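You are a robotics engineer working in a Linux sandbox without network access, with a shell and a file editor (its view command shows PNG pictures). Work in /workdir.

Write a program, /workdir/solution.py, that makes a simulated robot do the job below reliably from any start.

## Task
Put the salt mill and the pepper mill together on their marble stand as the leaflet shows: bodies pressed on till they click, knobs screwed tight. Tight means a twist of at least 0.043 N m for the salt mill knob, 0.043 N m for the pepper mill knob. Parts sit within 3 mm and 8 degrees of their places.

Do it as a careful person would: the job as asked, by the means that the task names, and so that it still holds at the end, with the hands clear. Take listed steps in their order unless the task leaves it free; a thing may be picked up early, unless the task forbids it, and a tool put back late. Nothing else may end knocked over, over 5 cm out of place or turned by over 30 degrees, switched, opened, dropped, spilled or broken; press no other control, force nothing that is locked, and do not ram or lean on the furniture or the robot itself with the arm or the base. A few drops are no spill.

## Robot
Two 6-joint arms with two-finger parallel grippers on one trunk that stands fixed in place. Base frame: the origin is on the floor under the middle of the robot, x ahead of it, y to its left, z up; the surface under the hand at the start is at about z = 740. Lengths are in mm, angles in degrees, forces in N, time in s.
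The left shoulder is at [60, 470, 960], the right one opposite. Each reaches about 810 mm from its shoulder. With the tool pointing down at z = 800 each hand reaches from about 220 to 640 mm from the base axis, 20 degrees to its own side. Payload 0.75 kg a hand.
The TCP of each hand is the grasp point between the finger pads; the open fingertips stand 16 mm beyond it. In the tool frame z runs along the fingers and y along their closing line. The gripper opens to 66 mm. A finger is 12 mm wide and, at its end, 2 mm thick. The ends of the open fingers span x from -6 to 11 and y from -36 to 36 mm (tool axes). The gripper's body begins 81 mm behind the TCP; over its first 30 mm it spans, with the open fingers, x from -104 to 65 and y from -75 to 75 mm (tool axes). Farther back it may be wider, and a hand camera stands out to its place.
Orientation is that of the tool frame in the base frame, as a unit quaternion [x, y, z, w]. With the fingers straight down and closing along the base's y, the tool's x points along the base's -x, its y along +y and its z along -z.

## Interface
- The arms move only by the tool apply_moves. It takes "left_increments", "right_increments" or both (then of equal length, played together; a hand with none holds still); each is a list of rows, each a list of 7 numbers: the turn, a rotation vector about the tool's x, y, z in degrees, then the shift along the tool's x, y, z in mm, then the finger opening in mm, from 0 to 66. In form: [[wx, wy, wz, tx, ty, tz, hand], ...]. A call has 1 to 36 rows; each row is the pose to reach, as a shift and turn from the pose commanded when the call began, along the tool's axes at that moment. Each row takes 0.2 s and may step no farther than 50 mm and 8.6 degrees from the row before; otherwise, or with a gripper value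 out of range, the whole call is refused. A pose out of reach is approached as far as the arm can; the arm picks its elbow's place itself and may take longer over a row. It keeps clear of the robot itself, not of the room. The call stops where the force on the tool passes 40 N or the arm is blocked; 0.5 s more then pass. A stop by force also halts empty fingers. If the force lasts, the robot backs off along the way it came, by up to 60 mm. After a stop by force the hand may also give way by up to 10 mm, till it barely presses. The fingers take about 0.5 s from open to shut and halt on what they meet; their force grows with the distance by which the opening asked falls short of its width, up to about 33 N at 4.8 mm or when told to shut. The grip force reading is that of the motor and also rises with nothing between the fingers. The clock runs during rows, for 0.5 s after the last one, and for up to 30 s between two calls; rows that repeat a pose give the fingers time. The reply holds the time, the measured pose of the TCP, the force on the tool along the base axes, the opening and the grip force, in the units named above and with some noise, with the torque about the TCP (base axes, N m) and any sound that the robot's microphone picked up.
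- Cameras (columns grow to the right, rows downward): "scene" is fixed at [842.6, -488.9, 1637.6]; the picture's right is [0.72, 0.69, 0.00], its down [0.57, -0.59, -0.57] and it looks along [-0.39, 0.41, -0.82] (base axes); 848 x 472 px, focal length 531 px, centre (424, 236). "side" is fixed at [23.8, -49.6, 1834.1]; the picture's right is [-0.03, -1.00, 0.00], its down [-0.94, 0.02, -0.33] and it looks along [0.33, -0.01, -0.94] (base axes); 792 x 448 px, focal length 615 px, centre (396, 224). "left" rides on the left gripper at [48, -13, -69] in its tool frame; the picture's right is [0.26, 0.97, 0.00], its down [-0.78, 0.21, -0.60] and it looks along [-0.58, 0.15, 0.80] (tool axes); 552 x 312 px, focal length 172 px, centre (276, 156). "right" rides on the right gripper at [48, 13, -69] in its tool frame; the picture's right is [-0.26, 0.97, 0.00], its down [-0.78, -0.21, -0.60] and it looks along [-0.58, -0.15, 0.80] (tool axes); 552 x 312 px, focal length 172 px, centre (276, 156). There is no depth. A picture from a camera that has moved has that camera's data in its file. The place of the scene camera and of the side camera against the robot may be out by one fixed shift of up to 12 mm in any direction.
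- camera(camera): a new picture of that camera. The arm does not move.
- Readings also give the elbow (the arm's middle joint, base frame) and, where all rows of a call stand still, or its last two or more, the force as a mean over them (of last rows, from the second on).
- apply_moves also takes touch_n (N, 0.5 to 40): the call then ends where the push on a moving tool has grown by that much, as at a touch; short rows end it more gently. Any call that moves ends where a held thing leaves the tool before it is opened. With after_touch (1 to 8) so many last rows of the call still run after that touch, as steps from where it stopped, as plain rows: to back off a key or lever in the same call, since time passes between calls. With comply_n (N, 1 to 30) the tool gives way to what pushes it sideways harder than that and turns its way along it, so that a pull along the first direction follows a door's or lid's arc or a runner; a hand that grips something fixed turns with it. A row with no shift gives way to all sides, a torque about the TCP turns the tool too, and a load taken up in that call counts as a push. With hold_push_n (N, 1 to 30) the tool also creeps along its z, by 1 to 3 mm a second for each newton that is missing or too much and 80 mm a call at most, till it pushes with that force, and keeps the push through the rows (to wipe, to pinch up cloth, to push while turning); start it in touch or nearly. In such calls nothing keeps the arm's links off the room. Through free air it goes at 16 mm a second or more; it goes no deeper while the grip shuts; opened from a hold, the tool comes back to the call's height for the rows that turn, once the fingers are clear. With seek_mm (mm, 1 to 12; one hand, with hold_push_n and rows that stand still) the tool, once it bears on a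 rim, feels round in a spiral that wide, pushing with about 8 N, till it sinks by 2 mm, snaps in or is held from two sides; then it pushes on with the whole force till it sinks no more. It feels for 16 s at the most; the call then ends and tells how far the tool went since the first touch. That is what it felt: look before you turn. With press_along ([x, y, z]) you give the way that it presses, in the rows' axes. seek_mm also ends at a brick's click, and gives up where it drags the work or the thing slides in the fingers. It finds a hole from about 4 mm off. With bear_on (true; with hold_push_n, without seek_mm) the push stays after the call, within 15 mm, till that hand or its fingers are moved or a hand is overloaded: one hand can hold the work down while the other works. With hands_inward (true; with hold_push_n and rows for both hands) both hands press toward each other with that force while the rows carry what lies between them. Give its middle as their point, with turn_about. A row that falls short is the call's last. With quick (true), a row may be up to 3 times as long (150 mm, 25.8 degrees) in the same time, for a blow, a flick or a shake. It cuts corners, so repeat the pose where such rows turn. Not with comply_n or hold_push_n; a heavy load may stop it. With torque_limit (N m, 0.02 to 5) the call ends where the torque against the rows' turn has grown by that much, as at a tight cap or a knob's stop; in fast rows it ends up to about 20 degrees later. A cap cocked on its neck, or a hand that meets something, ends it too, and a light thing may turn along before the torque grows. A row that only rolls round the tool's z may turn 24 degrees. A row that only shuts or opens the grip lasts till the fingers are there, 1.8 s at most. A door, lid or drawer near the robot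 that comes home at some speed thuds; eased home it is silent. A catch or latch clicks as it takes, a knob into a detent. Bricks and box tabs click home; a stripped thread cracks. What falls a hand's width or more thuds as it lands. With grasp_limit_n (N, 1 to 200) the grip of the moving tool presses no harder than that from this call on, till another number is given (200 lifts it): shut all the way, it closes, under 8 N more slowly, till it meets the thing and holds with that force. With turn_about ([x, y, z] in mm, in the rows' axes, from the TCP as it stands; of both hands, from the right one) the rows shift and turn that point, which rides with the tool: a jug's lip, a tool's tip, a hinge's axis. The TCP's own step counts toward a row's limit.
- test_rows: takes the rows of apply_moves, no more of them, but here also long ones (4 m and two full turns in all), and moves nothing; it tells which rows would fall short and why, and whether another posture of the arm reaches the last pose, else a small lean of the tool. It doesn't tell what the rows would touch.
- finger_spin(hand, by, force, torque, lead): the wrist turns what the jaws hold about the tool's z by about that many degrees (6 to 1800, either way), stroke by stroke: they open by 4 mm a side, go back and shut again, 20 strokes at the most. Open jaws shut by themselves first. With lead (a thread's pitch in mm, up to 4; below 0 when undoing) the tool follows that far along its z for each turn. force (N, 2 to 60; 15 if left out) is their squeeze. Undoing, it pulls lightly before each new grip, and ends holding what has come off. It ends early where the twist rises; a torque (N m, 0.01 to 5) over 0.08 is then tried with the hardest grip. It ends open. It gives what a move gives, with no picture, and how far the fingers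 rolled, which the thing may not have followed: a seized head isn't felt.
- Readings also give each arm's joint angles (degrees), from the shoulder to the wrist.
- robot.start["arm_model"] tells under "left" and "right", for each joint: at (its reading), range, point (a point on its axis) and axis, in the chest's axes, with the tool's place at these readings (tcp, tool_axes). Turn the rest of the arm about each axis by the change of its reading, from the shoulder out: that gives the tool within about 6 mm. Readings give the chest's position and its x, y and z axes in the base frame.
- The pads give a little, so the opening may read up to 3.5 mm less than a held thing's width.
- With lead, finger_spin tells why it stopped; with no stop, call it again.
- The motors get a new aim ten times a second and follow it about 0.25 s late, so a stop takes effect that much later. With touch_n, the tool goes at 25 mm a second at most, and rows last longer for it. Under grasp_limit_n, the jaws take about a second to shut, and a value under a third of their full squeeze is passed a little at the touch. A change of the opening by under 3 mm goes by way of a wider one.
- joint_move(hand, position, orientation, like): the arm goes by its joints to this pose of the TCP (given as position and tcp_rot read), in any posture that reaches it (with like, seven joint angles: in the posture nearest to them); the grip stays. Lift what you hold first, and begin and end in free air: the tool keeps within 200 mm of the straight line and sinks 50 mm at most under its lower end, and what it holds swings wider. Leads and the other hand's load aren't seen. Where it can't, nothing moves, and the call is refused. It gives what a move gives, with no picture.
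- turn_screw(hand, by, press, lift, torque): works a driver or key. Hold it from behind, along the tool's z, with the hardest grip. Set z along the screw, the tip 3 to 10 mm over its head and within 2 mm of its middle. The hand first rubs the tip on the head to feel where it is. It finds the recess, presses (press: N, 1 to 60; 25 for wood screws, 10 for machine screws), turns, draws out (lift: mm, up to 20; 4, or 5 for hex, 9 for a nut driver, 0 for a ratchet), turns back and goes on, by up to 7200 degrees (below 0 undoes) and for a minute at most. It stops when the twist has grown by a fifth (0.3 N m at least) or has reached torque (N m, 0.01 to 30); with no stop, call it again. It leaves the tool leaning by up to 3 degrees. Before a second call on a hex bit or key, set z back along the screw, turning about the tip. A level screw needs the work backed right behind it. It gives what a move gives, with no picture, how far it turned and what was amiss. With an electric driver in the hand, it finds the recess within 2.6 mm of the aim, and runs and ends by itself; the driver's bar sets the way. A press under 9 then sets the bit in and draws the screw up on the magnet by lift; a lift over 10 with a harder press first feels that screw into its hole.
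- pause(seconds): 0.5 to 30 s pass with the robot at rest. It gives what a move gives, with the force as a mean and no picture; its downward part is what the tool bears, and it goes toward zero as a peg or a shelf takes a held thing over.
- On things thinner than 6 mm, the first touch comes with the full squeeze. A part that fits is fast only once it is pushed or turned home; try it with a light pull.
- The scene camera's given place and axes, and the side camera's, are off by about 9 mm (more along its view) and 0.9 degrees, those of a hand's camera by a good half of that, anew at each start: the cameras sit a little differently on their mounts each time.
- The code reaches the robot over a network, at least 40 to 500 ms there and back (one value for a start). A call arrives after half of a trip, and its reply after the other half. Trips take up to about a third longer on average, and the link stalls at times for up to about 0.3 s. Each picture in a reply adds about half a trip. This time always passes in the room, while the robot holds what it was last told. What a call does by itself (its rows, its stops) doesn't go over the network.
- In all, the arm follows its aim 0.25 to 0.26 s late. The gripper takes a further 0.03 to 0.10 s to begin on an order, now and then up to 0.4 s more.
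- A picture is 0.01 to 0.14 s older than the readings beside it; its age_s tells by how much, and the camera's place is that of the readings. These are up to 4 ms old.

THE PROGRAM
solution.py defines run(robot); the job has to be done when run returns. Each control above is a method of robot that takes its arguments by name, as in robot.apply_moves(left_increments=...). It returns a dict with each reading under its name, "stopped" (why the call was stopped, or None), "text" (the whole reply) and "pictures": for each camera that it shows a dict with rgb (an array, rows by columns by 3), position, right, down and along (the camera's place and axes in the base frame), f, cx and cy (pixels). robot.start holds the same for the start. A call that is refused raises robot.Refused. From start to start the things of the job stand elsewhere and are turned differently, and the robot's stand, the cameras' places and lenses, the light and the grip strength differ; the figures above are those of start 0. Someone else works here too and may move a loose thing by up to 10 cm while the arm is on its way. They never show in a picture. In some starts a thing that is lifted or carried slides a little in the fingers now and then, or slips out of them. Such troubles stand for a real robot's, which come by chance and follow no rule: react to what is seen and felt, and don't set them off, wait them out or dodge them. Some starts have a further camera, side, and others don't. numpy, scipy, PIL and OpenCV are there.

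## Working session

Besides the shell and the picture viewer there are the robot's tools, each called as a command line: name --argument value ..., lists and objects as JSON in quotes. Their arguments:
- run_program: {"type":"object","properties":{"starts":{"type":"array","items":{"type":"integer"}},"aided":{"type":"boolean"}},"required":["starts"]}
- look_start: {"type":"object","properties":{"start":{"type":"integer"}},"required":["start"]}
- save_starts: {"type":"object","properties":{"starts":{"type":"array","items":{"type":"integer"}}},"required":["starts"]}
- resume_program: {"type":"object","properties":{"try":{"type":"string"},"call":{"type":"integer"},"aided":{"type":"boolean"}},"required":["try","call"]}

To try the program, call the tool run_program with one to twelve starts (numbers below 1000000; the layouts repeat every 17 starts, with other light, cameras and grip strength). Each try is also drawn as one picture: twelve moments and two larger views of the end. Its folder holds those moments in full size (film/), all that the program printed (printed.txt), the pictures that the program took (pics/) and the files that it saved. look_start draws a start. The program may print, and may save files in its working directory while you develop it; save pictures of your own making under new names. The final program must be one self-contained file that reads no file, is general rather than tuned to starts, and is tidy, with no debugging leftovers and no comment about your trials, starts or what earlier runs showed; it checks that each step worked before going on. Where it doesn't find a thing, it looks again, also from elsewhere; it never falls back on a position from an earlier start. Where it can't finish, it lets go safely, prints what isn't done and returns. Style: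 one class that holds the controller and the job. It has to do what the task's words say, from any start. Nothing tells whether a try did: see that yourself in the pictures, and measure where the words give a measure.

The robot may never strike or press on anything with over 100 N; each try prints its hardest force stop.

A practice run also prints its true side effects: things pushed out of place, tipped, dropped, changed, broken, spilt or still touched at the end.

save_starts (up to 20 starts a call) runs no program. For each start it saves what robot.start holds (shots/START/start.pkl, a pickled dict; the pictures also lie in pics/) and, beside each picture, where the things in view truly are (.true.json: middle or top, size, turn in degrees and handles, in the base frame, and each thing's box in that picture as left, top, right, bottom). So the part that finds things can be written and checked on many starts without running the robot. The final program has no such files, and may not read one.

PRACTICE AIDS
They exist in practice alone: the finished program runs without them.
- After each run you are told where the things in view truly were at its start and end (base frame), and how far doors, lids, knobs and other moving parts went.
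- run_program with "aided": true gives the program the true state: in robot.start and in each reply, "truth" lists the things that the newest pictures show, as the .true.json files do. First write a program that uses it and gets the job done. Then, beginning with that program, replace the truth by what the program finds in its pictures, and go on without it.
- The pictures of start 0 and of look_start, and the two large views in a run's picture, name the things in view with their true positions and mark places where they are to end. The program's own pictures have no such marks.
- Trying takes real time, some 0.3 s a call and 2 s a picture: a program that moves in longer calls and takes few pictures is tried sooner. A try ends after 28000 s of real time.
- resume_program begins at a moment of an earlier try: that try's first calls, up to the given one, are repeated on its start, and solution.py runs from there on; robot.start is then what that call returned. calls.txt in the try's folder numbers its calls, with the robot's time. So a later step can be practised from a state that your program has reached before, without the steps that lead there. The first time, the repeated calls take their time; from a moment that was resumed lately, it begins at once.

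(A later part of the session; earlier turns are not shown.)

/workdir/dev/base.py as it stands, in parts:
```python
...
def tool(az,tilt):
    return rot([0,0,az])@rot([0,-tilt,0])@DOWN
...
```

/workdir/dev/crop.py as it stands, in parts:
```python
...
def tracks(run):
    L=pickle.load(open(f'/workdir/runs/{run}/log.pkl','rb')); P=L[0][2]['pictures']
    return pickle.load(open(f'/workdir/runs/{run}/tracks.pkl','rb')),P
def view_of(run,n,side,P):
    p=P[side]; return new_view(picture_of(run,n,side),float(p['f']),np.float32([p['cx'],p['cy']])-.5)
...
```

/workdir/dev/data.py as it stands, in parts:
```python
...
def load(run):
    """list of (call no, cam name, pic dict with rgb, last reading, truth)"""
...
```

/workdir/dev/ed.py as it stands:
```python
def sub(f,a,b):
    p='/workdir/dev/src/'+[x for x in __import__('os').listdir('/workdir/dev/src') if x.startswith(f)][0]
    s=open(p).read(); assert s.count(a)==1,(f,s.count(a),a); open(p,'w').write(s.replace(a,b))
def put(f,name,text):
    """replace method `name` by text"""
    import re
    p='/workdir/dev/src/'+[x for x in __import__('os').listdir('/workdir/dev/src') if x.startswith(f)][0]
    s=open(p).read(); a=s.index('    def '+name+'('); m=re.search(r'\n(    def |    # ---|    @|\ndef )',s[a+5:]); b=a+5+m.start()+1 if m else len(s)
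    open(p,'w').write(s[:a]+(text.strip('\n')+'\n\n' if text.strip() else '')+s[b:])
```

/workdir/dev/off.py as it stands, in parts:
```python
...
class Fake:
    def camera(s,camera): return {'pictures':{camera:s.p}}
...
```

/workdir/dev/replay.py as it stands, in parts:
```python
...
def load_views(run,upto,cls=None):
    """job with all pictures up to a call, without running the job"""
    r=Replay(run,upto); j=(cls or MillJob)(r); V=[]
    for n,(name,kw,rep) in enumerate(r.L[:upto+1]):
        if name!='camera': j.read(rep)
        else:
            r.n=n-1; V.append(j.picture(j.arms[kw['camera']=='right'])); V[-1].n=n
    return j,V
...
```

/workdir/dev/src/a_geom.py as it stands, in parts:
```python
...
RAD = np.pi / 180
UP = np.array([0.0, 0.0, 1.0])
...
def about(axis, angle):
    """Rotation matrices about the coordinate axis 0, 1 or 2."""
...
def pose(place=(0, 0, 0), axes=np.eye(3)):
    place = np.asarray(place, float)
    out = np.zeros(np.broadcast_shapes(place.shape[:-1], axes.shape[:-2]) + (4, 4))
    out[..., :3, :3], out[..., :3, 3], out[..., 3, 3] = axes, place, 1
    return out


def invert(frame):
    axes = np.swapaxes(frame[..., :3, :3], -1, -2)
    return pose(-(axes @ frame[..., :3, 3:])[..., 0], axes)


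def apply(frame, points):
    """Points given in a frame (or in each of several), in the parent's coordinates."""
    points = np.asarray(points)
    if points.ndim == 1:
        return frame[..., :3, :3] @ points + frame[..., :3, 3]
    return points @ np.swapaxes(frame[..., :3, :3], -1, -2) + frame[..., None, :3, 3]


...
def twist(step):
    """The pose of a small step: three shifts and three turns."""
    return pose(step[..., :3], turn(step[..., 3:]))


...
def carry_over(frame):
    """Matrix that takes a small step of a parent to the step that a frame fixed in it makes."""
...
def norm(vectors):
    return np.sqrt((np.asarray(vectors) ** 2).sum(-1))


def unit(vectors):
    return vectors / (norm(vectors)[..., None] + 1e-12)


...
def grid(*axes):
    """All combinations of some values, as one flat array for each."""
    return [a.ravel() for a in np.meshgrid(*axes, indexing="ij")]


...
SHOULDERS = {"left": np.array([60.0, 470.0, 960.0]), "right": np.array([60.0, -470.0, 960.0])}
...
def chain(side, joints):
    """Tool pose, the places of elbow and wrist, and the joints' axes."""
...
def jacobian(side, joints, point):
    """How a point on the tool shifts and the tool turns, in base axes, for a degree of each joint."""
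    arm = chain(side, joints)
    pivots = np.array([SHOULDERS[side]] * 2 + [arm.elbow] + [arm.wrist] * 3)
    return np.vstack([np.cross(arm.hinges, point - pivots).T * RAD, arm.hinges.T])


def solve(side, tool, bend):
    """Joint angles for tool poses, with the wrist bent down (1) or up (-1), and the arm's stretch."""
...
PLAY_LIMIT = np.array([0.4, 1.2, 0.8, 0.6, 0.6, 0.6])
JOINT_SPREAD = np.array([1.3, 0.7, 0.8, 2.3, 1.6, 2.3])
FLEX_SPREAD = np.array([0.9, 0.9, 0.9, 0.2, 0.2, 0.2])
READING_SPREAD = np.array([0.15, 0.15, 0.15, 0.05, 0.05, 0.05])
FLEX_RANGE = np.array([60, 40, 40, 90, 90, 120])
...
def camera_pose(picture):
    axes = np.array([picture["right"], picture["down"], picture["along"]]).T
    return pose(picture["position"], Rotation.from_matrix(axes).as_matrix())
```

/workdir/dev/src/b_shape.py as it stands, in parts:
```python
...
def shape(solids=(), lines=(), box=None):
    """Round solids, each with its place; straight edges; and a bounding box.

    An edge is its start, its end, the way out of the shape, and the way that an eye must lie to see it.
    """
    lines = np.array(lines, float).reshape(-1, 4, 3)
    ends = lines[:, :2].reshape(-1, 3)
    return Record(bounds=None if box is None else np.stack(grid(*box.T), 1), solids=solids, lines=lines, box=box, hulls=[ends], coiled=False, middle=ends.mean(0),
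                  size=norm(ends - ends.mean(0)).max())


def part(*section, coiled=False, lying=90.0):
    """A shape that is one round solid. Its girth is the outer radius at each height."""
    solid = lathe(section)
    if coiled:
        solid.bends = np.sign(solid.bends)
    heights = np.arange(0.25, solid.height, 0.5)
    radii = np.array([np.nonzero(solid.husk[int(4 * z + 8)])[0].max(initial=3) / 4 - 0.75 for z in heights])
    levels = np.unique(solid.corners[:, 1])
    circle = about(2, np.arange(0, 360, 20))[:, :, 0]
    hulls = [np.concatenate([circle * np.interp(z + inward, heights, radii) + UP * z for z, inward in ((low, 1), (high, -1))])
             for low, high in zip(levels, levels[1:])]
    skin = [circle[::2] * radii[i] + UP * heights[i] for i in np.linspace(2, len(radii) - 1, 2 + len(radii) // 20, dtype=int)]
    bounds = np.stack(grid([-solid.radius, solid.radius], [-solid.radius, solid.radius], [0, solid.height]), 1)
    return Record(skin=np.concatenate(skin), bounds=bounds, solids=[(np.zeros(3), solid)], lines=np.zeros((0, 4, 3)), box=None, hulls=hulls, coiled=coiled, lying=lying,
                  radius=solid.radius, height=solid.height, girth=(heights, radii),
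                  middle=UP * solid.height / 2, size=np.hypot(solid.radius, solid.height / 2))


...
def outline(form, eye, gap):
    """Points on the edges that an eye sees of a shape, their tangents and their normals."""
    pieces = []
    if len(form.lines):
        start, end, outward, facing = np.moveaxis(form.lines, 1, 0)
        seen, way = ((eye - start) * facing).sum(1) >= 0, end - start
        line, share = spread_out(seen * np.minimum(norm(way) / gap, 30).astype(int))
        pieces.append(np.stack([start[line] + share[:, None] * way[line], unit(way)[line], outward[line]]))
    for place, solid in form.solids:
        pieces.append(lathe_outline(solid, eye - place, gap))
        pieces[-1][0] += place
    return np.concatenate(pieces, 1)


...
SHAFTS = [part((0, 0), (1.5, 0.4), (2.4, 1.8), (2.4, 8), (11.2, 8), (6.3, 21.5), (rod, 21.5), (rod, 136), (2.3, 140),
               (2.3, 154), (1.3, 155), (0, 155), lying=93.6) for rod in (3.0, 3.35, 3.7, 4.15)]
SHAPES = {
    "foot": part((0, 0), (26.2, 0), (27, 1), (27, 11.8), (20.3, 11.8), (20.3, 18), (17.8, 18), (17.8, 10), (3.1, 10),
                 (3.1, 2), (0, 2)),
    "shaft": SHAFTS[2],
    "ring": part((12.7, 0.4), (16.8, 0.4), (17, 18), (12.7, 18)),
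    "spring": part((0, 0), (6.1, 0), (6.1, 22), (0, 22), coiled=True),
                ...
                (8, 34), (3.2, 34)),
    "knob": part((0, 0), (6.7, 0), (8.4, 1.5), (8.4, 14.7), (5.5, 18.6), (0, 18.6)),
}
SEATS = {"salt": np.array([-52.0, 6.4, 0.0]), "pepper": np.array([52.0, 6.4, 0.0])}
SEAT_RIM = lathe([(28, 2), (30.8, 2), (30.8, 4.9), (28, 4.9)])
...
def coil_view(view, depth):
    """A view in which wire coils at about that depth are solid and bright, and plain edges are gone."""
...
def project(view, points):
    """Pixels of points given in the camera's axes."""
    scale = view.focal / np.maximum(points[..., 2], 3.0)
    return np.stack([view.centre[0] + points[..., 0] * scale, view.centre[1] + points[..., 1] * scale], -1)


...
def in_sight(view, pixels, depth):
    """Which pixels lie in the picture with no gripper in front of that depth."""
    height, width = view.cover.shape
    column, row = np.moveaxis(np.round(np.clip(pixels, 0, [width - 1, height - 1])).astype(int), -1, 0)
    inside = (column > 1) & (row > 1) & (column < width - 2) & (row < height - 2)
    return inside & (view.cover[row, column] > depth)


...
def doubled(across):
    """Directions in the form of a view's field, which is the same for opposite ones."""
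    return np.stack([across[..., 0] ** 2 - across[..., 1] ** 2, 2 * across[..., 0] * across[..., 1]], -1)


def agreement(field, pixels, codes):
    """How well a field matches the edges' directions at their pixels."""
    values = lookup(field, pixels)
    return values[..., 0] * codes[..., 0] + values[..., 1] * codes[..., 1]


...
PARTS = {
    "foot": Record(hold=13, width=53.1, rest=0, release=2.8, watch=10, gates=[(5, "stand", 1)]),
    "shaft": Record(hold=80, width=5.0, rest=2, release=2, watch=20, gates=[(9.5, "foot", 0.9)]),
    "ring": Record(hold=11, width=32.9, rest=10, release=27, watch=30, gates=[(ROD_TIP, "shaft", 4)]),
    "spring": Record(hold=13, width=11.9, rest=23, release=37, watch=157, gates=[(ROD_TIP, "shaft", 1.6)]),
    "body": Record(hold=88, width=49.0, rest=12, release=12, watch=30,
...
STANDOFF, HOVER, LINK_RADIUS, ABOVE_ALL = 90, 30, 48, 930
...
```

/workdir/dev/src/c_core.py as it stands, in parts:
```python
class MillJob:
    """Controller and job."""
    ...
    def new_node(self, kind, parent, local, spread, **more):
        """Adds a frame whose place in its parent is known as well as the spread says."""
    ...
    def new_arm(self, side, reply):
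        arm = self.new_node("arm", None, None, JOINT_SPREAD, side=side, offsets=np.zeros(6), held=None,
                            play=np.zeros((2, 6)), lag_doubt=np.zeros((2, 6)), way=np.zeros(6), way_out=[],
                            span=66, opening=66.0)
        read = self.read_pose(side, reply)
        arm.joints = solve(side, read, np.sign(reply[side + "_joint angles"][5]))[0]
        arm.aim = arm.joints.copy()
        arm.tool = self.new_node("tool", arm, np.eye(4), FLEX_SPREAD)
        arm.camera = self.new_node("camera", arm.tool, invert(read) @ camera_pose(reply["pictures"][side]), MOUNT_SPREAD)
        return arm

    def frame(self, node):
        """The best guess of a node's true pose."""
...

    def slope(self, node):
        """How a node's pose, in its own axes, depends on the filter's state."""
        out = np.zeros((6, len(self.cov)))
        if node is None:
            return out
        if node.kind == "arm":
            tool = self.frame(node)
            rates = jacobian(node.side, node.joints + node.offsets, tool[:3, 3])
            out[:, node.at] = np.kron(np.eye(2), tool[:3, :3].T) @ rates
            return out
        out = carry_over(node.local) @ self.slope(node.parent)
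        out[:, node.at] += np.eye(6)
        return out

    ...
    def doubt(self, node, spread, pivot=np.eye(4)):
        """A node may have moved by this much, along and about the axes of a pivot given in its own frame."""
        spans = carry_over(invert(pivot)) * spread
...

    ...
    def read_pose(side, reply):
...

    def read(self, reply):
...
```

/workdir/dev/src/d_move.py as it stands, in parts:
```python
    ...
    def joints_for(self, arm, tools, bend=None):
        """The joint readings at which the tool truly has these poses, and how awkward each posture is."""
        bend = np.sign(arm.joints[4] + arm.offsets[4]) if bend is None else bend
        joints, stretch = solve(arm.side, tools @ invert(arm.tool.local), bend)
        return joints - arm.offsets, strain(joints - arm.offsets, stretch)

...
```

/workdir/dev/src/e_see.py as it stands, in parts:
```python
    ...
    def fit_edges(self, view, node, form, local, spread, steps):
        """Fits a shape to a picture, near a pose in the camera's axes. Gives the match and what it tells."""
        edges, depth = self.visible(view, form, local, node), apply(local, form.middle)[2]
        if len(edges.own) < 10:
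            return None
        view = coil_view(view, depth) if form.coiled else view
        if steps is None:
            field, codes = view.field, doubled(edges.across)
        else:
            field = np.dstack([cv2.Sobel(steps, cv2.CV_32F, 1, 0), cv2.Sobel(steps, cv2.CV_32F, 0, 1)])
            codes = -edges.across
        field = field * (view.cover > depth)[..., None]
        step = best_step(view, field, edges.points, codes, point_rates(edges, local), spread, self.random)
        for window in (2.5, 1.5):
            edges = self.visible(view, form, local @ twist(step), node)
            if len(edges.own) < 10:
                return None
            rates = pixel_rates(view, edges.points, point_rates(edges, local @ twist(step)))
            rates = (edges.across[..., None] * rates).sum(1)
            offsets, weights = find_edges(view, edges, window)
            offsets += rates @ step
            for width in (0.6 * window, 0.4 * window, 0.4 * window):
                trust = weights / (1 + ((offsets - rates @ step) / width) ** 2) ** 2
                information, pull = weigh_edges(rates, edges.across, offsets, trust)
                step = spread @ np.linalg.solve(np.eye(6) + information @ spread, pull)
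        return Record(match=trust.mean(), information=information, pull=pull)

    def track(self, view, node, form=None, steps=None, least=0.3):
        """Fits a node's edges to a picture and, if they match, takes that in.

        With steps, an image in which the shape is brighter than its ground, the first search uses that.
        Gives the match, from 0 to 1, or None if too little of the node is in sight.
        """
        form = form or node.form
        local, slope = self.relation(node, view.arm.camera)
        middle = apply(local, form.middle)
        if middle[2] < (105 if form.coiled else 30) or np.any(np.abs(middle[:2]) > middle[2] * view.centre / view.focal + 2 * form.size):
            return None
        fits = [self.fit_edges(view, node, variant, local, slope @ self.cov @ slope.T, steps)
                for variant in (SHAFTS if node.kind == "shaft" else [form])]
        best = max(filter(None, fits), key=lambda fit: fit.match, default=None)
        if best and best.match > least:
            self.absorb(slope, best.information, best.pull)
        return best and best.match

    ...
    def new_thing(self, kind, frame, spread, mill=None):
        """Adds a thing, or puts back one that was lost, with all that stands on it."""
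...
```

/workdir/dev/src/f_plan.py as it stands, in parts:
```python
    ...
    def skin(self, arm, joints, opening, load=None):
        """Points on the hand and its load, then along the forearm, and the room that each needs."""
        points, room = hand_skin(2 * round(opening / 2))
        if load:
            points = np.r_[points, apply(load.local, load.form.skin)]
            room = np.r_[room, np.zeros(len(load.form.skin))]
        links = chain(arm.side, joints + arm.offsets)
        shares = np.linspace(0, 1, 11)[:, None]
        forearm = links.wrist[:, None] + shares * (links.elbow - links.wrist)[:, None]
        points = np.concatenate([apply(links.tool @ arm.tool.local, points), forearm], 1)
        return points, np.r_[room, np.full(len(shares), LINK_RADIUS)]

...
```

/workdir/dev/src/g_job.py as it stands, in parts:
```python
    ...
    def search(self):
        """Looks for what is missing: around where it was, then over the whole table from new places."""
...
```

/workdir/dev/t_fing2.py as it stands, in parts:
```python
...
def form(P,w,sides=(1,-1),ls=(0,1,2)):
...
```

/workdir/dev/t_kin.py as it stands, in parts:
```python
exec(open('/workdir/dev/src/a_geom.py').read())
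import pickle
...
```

```bash
cd /workdir/dev; cat > kin.py <<'E'
from replay import *
from scipy.optimize import least_squares
def gather(run):
    T,P=tracks(run); L=pickle.load(open(f'/workdir/runs/{run}/log.pkl','rb')); J={}; q={}; way={s:np.zeros(6) for s in SHOULDERS}; anchor={}; W={}
    for n,(name,kw,r) in enumerate(L):
        if name!='camera':
            for s in SHOULDERS:
                q[s]=solve(s,MillJob.read_pose(s,r),np.copysign(1,r[s+'_joint angles'][5]))[0]
                d=q[s]-anchor.get(s,q[s]); way[s]=np.clip(way[s]+d/.3,-1,1); anchor[s]=q[s]; W[s]=r[s+'_grip_width']
        else: c=kw['camera']; J[n]=(q[c],way[c].copy(),W[c])
    D={s:[] for s in SHOULDERS}; seen=set()
    for n,side,kind,loc,m in T[::-1]:
        if n not in J or kind not in PARTS or kind=='spring' or not m or m<.36: continue
        p=apply(loc,SHAPES[kind].middle); c=apply(camera_pose(L[n][2]['pictures'][side]),p)
        tt=[np.array(t['centre']) for t in L[n][2]['truth'] if kind in t['name'] and norm(np.array(t['centre'])-c)<25]
        if not tt or norm(p)>330 or (norm(p)<135 and J[n][2]<60 and kind!='x' and norm(c-chain(side,J[n][0]).tool[:3,3])<75): continue
        if (n,tuple(tt[0])) in seen: continue
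        seen.add((n,tuple(tt[0]))); D[side].append((n,J[n][0],J[n][1],p,tt[0]))
    M={s:invert(MillJob.read_pose(s,L[0][2]))@camera_pose(L[0][2]['pictures'][s]) for s in SHOULDERS}
    return {s:[np.array(a) for a in zip(*D[s])] for s in D},M
def torque(side,q):
    a=chain(side,q); out=about(2,q[:,0])[:,:,0]; up=np.sin(q[:,1]*RAD); fo=(a.hinges[:,3]*out).sum(1); ha=(a.hinges[:,5]*out).sum(1); g=np.cross(a.hinges[:,5],-UP)
    return np.stack([0*up,.45*up+.42*fo+.13*ha,.78*fo+.22*ha,(g*a.hinges[:,3]).sum(1),(g*a.hinges[:,4]).sum(1),(np.cross(a.tool[:,:3,0],-UP)*a.hinges[:,5]).sum(1)],1)
def resid(x,side,D,M,use):
    n,q,way,p,c=D; x=x.reshape(-1,6)*np.array(use)[:,None]
    qq=q+x[0]+x[2]*torque(side,q)+x[3]*way+x[4]*(q-q.mean(0))/50+x[6]*np.sin(q*RAD)*0
    cam=twist(x[5]*[1,1,1,.2,.2,.2])@chain(side,qq).tool@M@twist(x[1]*[1,1,1,.2,.2,.2]); pp=(invert(cam)@np.c_[c,np.ones(len(c))][...,None])[:,:3,0]
    u=unit(p); r=pp-u*(pp*u).sum(1)[:,None]; return r
if __name__=='__main__':
  for run in sys.argv[1:]:
    DD,M=gather(run)
    for side,D in DD.items():
        key=np.round(D[1]/12); _,inv,cnt=np.unique(key,axis=0,return_inverse=True,return_counts=True); w=1/np.sqrt(cnt[inv.ravel()]/3+1)
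        for nm,use in (('offsets+mount',[1,1,0,0,0,0,0]),('+base',[1,1,0,0,0,1,0]),('+gravity',[1,1,1,0,0,1,0]),('+backlash',[1,1,0,1,0,1,0]),('+gain',[1,1,0,0,1,1,0]),('grav+back',[1,1,1,1,0,1,0]),('all',[1,1,1,1,1,1,0])):
            f=lambda x:np.r_[(resid(x,side,D,M[side],use)*w[:,None]).ravel(),x*.15]
            x=least_squares(f,np.zeros(42),loss='soft_l1',f_scale=1.).x; r=norm(resid(x,side,D,M[side],use))
            print(run[-6:],side[0],len(r),'%-14s rms %.2f p90 %.2f'%(nm,np.sqrt((r**2*w**2).sum()/(w**2).sum()),np.percentile(r,90)),*([x.reshape(-1,6)[i] for i in (2,3,4,5) if use[i]] if nm in('+base','grav+back','+gain') else []))
E
python kin.py 035_start0 035_start1
```

```text
start0 l 240 offsets+mount  rms 0.82 p90 1.21
start0 l 240 +base          rms 0.55 p90 0.83 [ 1.21  0.51  0.48 -0.07 -0.53 -1.79]
start0 l 240 +gravity       rms 0.54 p90 0.82
start0 l 240 +backlash      rms 0.53 p90 0.85
start0 l 240 +gain          rms 0.54 p90 0.83 [-0.01 -0.11 -0.01  0.01 -0.02  0.01] [ 1.25  0.19  1.47 -0.21 -0.74 -1.94]
start0 l 240 grav+back      rms 0.51 p90 0.84 [ 0.    0.16 -0.02 -0.2  -0.1  -0.93] [-0.   -0.    0.02 -0.02 -0.    0.06] [ 0.92  0.24  0.34 -0.12 -0.28 -1.37]
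start0 l 240 all            rms 0.51 p90 0.83
start0 r 216 offsets+mount  rms 1.37 p90 1.99
start0 r 216 +base          rms 0.65 p90 1.05 [ 1.25 -1.34 -1.83 -0.73 -0.01  1.85]
start0 r 216 +gravity       rms 0.63 p90 1.02
start0 r 216 +backlash      rms 0.64 p90 1.03
start0 r 216 +gain          rms 0.63 p90 1.00 [-0.1  -0.12 -0.04 -0.01 -0.06 -0.09] [ 0.75 -1.84 -0.95 -0.86  0.39  0.94]
start0 r 216 grav+back      rms 0.62 p90 1.02 [ 0.    0.02 -0.03 -0.32 -0.23  0.48] [-0.01  0.01 -0.   -0.01 -0.01 -0.07] [ 1.21 -1.25 -2.97 -0.7  -0.05  1.81]
start0 r 216 all            rms 0.60 p90 0.97
start1 l 251 offsets+mount  rms 0.84 p90 1.28
start1 l 251 +base          rms 0.63 p90 1.09 [-2.15  0.41  0.79  0.31  2.87  3.91]
start1 l 251 +gravity       rms 0.62 p90 1.08
start1 l 251 +backlash      rms 0.62 p90 1.10
start1 l 251 +gain          rms 0.62 p90 1.03 [-0.01  0.04  0.08 -0.    0.03  0.02] [-2.06  0.29  1.    0.19  2.68  3.7 ]
start1 l 251 grav+back      rms 0.61 p90 1.07 [-0.   -0.04 -0.18  0.02  0.09  0.59] [ 0.01  0.01 -0.   -0.02  0.02 -0.01] [-2.12  0.67  0.9   0.35  2.89  3.92]
start1 l 251 all            rms 0.59 p90 1.06
start1 r 173 offsets+mount  rms 0.93 p90 1.27
start1 r 173 +base          rms 0.76 p90 1.03 [-1.24  2.31  0.67  0.3   0.92 -1.42]
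start1 r 173 +gravity       rms 0.74 p90 1.06
start1 r 173 +backlash      rms 0.74 p90 1.04
start1 r 173 +gain          rms 0.75 p90 1.06 [ 0.02 -0.1  -0.09 -0.04 -0.03 -0.04] [-1.25  2.18  0.48  0.2   0.99 -1.48]
start1 r 173 grav+back      rms 0.71 p90 0.99 [-0.   -0.19  0.46  0.02 -0.08  2.29] [-0.   -0.01  0.01 -0.    0.   -0.08] [-1.05  2.27  1.24  0.34  0.58 -1.14]
start1 r 173 all            rms 0.71 p90 1.02
```

```bash
cd /workdir/dev; cp -r src src_035; cat > e1.py <<'E'
from ed import *
# base node
sub('a_','JOINT_SPREAD = np.array([1.3, 0.7, 0.8, 2.3, 1.6, 2.3])\n','JOINT_SPREAD = np.array([1.3, 0.7, 0.8, 2.3, 1.6, 2.3])\nBASE_SPREAD = np.array([1.5, 1.5, 1.5, 0.35, 0.35, 0.1])\n') if 'JOINT_SPREAD = ' in open('src/a_geom.py').read() else None
sub('c_','''        arm = self.new_node("arm", None, None, JOINT_SPREAD,''','''        base = self.new_node("base", None, np.eye(4), np.zeros(6))
        self.doubt(base, BASE_SPREAD, pose(SHOULDERS[side]))
        arm = self.new_node("arm", base, None, JOINT_SPREAD,''')
put('c_','slope','''
    def slope(self, node):
        """How a node's pose, in its own axes, depends on the filter's state."""
        if node is None:
            return np.zeros((6, len(self.cov)))
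        out = carry_over(node.local) @ self.slope(node.parent)
        if node.kind == "arm":
            rates = jacobian(node.side, node.joints + node.offsets, node.local[:3, 3])
            out[:, node.at] = np.kron(np.eye(2), node.local[:3, :3].T) @ rates
        else:
            out[:, node.at] += np.eye(6)
        return out
''')
sub('d_','solve(arm.side, tools @ invert(arm.tool.local), bend)','solve(arm.side, invert(arm.parent.local) @ tools @ invert(arm.tool.local), bend)')
sub('f_','''        return points, np.r_[room, np.full(len(shares), LINK_RADIUS)]''','''        return apply(arm.parent.local, points), np.r_[room, np.full(len(shares), LINK_RADIUS)]''')
# helix
sub('b_','''    return Record(bounds=None if box is None else np.stack(grid(*box.T), 1), solids=solids, lines=lines, box=box, hulls=[ends], coiled=False, middle=ends.mean(0),
                  size=norm(ends - ends.mean(0)).max())''','''    return Record(solids=solids, lines=lines, wire=None, box=box, hulls=[ends], coiled=False, middle=ends.mean(0),
                  size=norm(ends - ends.mean(0)).max(), bounds=None if box is None else np.stack(grid(*box.T), 1))''')
sub('b_','''    return Record(skin=np.concatenate(skin), bounds=bounds, solids=[(np.zeros(3), solid)], lines=np.zeros((0, 4, 3)), box=None, hulls=hulls, coiled=coiled, lying=lying,
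                  radius=solid.radius, height=solid.height, girth=(heights, radii),
                  middle=UP * solid.height / 2, size=np.hypot(solid.radius, solid.height / 2))
''','''    return Record(solids=[(np.zeros(3), solid)], lines=np.zeros((0, 4, 3)), wire=None, box=None, hulls=hulls,
                  coiled=coiled, lying=lying, radius=solid.radius, height=solid.height, girth=(heights, radii),
                  middle=UP * solid.height / 2, size=np.hypot(solid.radius, solid.height / 2),
                  skin=np.concatenate(skin), bounds=bounds)


def coil(spin):
    """The spring as a wire: points and tangents, every 5 degrees, of a helix between two rings."""
    heights = np.r_[np.full(72, 0.4), np.linspace(0.5, 21.5, 396), np.full(72, 21.7)]
    points = about(2, spin + 5 * np.arange(len(heights)))[:, :, 0] * 5.8 + UP * heights[:, None]
    wire = np.stack([points, unit(np.gradient(points, axis=0))])
    return Record(**{**vars(SHAPES["spring"]), "solids": [], "wire": wire})
''')
sub('b_','''    for place, solid in form.solids:
        pieces.append(lathe_outline''','''    if form.wire is not None:
        points, tangents = form.wire[:, ::round(gap / 0.4)]
        side = unit(np.cross(tangents, eye - points))
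        pieces += [np.stack([points + way * math.hypot(WH[0], WH[1] * gap) * side, tangents, way * side]) for way in (1, -1)]
    for place, solid in form.solids:
        pieces.append(lathe_outline''')
sub('b_','''SEATS = {"salt"''','''WH=[0.6,0.25]
COILS = [coil(spin) for spin in range(0, 360, 45)]
SEATS = {"salt"''')
sub('b_','part((0, 0), (6.7, 0), (8.4, 1.5), (8.4, 14.7), (5.5, 18.6), (0, 18.6))','part((0, 0), (6.9, 0), (6.9, 3.4), (8.3, 3.4), (8.3, 14.7), (7.8, 14.9), (5.5, 18.6), (0, 18.6))')
sub('e_','''        view = coil_view(view, depth) if form.coiled else view
''','')
sub('e_','''        if middle[2] < (105 if form.coiled else 30) or np.any(np.abs(middle[:2]) > middle[2] * view.centre / view.focal + 2 * form.size):
            return None''','''        beside = np.any(np.abs(middle[:2]) > middle[2] * view.centre / view.focal + 2 * form.size)
        if beside or middle[2] < 30 or form.coiled and middle[2] > 195:
            return None''')
sub('e_','for variant in (SHAFTS if node.kind == "shaft" else [form])]','for variant in {"shaft": SHAFTS, "spring": COILS}.get(node.kind, [form])]')
E
python e1.py; grep -n "BASE_SPREAD" src/* | head; cat > t38.py <<'E'
from replay import *
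C=[]
for run,ns in (('035_start1',(620,622,624,632,639,646,676,678,680,688,695,711)),('035_start0',(450,452,454,462,470,507,509,511,517,524))):
  T,P=tracks(run)
  for n in ns:
    t=min([t for t in T if t[0]==n and t[2]=='spring'],key=lambda t:norm(t[3][:3,3])); C.append((view_of(run,n,t[1],P),t[3]))
j,_=load_views('035_start1',0)
for v,l in C: v.arm=j.arms[0]
sp=np.diag([1.5,1.5,1,2,2,0.])**2; rng=np.random.default_rng(1); offs=[pose(np.r_[unit(rng.normal(size=2))*28,0]) for _ in C]
for wh in ([.6,0],[.6,.25],[.6,.35],[.75,.25],[.75,.35],[.6,.45]):
    WH[:]=wh; m=[max(j.fit_edges(v,None,c,l,sp,None).match for c in COILS) for v,l in C]; f=[max(j.fit_edges(v,None,c,o@l,sp,None).match for c in COILS[::2]) for (v,l),o in zip(C,offs)]
    print(wh,'%.3f'%np.mean(m),(100*np.array(m)).astype(int),np.sort((100*np.array(f)).astype(int))[-6:])
E
python t38.py
```

```text
src/a_geom.py:191:BASE_SPREAD = np.array([1.5, 1.5, 1.5, 0.35, 0.35, 0.1])
src/c_core.py:27:        self.doubt(base, BASE_SPREAD, pose(SHOULDERS[side]))
[0.6, 0] 0.318 [34 39 41 42 37 38 18 21 25 19 21 21 28 43 42 32 30 21 36 28 36 36] [ 6  6  7  9 11 12]
[0.6, 0.25] 0.306 [34 37 39 39 35 35 16 24 25 21 21 20 31 38 39 32 30 21 33 26 34 32] [ 6  6  7  7 10 11]
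[0.6, 0.35] 0.278 [30 32 35 35 31 31 15 24 24 21 20 19 27 33 34 30 28 19 30 25 31 28] [ 5  5  6  6 10 12]
[0.75, 0.25] 0.265 [32 32 30 31 29 28 16 23 22 21 19 20 28 31 31 30 26 20 28 22 27 26] [ 6  6  7  8 12 15]
[0.75, 0.35] 0.250 [29 32 28 28 27 26 14 22 21 23 18 18 25 29 29 27 26 18 27 20 26 26] [ 6  7  8  9  9 10]
[0.6, 0.45] 0.255 [29 31 29 31 29 29 13 21 21 20 19 18 22 28 30 30 27 18 27 22 28 26] [ 7  7  8  8 10 10]
```

```bash
cd /workdir/dev; python - <<'E'
from ed import *
sub('b_','way * math.hypot(WH[0], WH[1] * gap) * side','0.58 * way * side')
sub('b_','WH=[0.6,0.25]\n','')
sub('e_','return Record(match=trust.mean(), information','return Record(match=trust.mean() * (1.4 if form.coiled else 1), information')
E
cat > t39.py <<'E'
from replay import *
for run,ns in (('035_start1',[(523,526),(609,613),(665,668),(728,731),(848,860),(960,976)]),('035_start0',[(377,382),(437,442),(496,499),(549,552),(570,592),(660,680)])):
  T,P=tracks(run)
  for lo,hi in ns:
    out=[]
    for t in T:
      if lo<=t[0]<=hi and t[2]=='shaft' and t[4]:
        v=view_of(run,t[0],t[1],P); p=apply(t[3],np.outer(np.arange(28,41,.5),UP)); px=project(v,p)
        if not in_sight(v,px,p[:,2]).all(): continue
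        a=agreement(v.field,px[None],doubled(unit(px[-1]-px[0]))).mean()
        out.append('%d%s d%.0f a%.0f %.2f'%(t[0],t[1][0],p[0,2],np.degrees(np.arccos(abs(unit(p[0])@t[3][:3,2]))),a))
    print(run,' | '.join(out))
E
python t39.py
```

```text
035_start1 523l d136 a66 -0.60 | 524r d171 a60 -0.02 | 525l d136 a66 -0.66 | 526r d171 a60 -0.06
035_start1 609r d147 a56 -0.46 | 610l d159 a74 -0.21 | 611r d148 a56 -0.53 | 612l d159 a74 -0.22
035_start1 665l d142 a43 0.39 | 667l d142 a43 0.41
035_start1 728r d152 a67 -0.18 | 730r d152 a67 -0.20
035_start1 855l d163 a74 0.36 | 858l d163 a74 0.24
035_start1 969l d163 a74 -0.42 | 972l d163 a74 -0.39 | 976l d163 a74 -0.39
035_start0 
035_start0 439r d136 a61 -0.56 | 440l d163 a75 -0.05 | 441r d136 a61 -0.48 | 442l d163 a75 0.01
035_start0 496l d142 a59 0.57 | 498l d142 a59 0.66
035_start0 549r d138 a52 0.12 | 551r d138 a52 0.30
035_start0 580r d162 a74 0.11 | 583r d161 a73 0.09 | 587r d162 a73 0.10 | 592r d162 a74 -0.10
035_start0 666l d167 a75 0.59 | 669l d167 a75 0.19 | 673l d167 a75 0.44
```

```bash
cd /workdir/dev; python - <<'E'
s=open('t39.py').read()
s=s.replace("doubled(unit(px[-1]-px[0]))).mean()","doubled(unit(px[-1]-px[0]))); v.arm=j.arms[0]; j.arms[0].camera.local=invert(j.frame(j.arms[0].tool)); sh.local=t[3]; ri.local=t[3]@pose(8*UP); m=max(j.fit_edges(v,None,c,t[3]@pose(21*UP),np.diag([.7,.7,.7,1,1,0])**2,None).match for c in COILS)")
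s=s.replace("a%.0f %.2f'%(t[0],t[1][0],p[0,2],np.degrees(np.arccos(abs(unit(p[0])@t[3][:3,2]))),a)","%.2f %.2f m%.2f'%(t[0],t[1][0],p[0,2],a.mean(),a.clip(0).mean(),m)")
s=s.replace("for run,ns in","j,_=load_views('035_start1',0); sh=j.new_thing('shaft',np.eye(4),[1]*6,'salt'); ri=j.new_thing('ring',np.eye(4),[1]*6,'salt')\nfor run,ns in")
open('t39.py','w').write(s)
E
python t39.py
```

```text
035_start1 523l d136 -0.60 0.00 m0.16 | 524r d171 -0.02 0.02 m0.14 | 525l d136 -0.66 0.00 m0.17 | 526r d171 -0.06 0.02 m0.13
035_start1 609r d147 -0.46 0.00 m0.11 | 610l d159 -0.21 0.01 m0.13 | 611r d148 -0.53 0.00 m0.13 | 612l d159 -0.22 0.01 m0.12
035_start1 665l d142 0.39 0.39 m0.42 | 667l d142 0.41 0.41 m0.46
035_start1 728r d152 -0.18 0.00 m0.11 | 730r d152 -0.20 0.00 m0.13
035_start1 855l d163 0.36 0.36 m0.27 | 858l d163 0.24 0.24 m0.30
035_start1 969l d163 -0.42 0.03 m0.10 | 972l d163 -0.39 0.04 m0.10 | 976l d163 -0.39 0.03 m0.09
035_start0 
035_start0 439r d136 -0.56 0.00 m0.13 | 440l d163 -0.05 0.06 m0.12 | 441r d136 -0.48 0.00 m0.13 | 442l d163 0.01 0.09 m0.13
035_start0 496l d142 0.57 0.57 m0.38 | 498l d142 0.66 0.66 m0.36
035_start0 549r d138 0.12 0.21 m0.27 | 551r d138 0.30 0.32 m0.29
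035_start0 580r d162 0.11 0.18 m0.24 | 583r d161 0.09 0.17 m0.20 | 587r d162 0.10 0.16 m0.19 | 592r d162 -0.10 0.09 m0.19
035_start0 666l d167 0.59 0.59 m0.33 | 669l d167 0.19 0.26 m0.28 | 673l d167 0.44 0.44 m0.35
```

```bash
cd /workdir/dev; cat > insp.py <<'E'
import sys,re,glob,collections
B=collections.defaultdict(list)
for pat in sys.argv[1:]:
  for f in sorted(glob.glob(f'/workdir/runs/{pat}*/trace.txt')):
    L=open(f).read().split('\n')
    for i,l in enumerate(L):
        m=re.search(r'inspect (\w+)',l)
        if m:
            k=m.group(1)[:4]; v=[float(x) for q in L[i+1:i+3] for x in re.findall(k+r'(\d\.\d+)',q)]; B[m.group(1)].append(max(v,default=-1))
for k,v in B.items(): print(k,*['%.2f'%x for x in sorted(v)])
E
python insp.py 034 035
```

```text
Sfoot 0.56 0.58 0.61
Pfoot 0.37 0.51 0.54
Sshaft 0.57 0.60 0.60 0.62
Pshaft 0.50 0.50 0.60
Sring 0.63 0.70 0.78
Pring 0.20 0.54 0.62
Sspring -1.00 0.08 0.17
Pspring 0.16 0.33
Sbody 0.47 0.54
Pbody 0.56 0.58
Sbush 0.61 0.79
Pbush 0.40 0.43
Stop 0.33
Ptop 0.51 0.57
Sknob 0.41
Pknob 0.51 0.63
```

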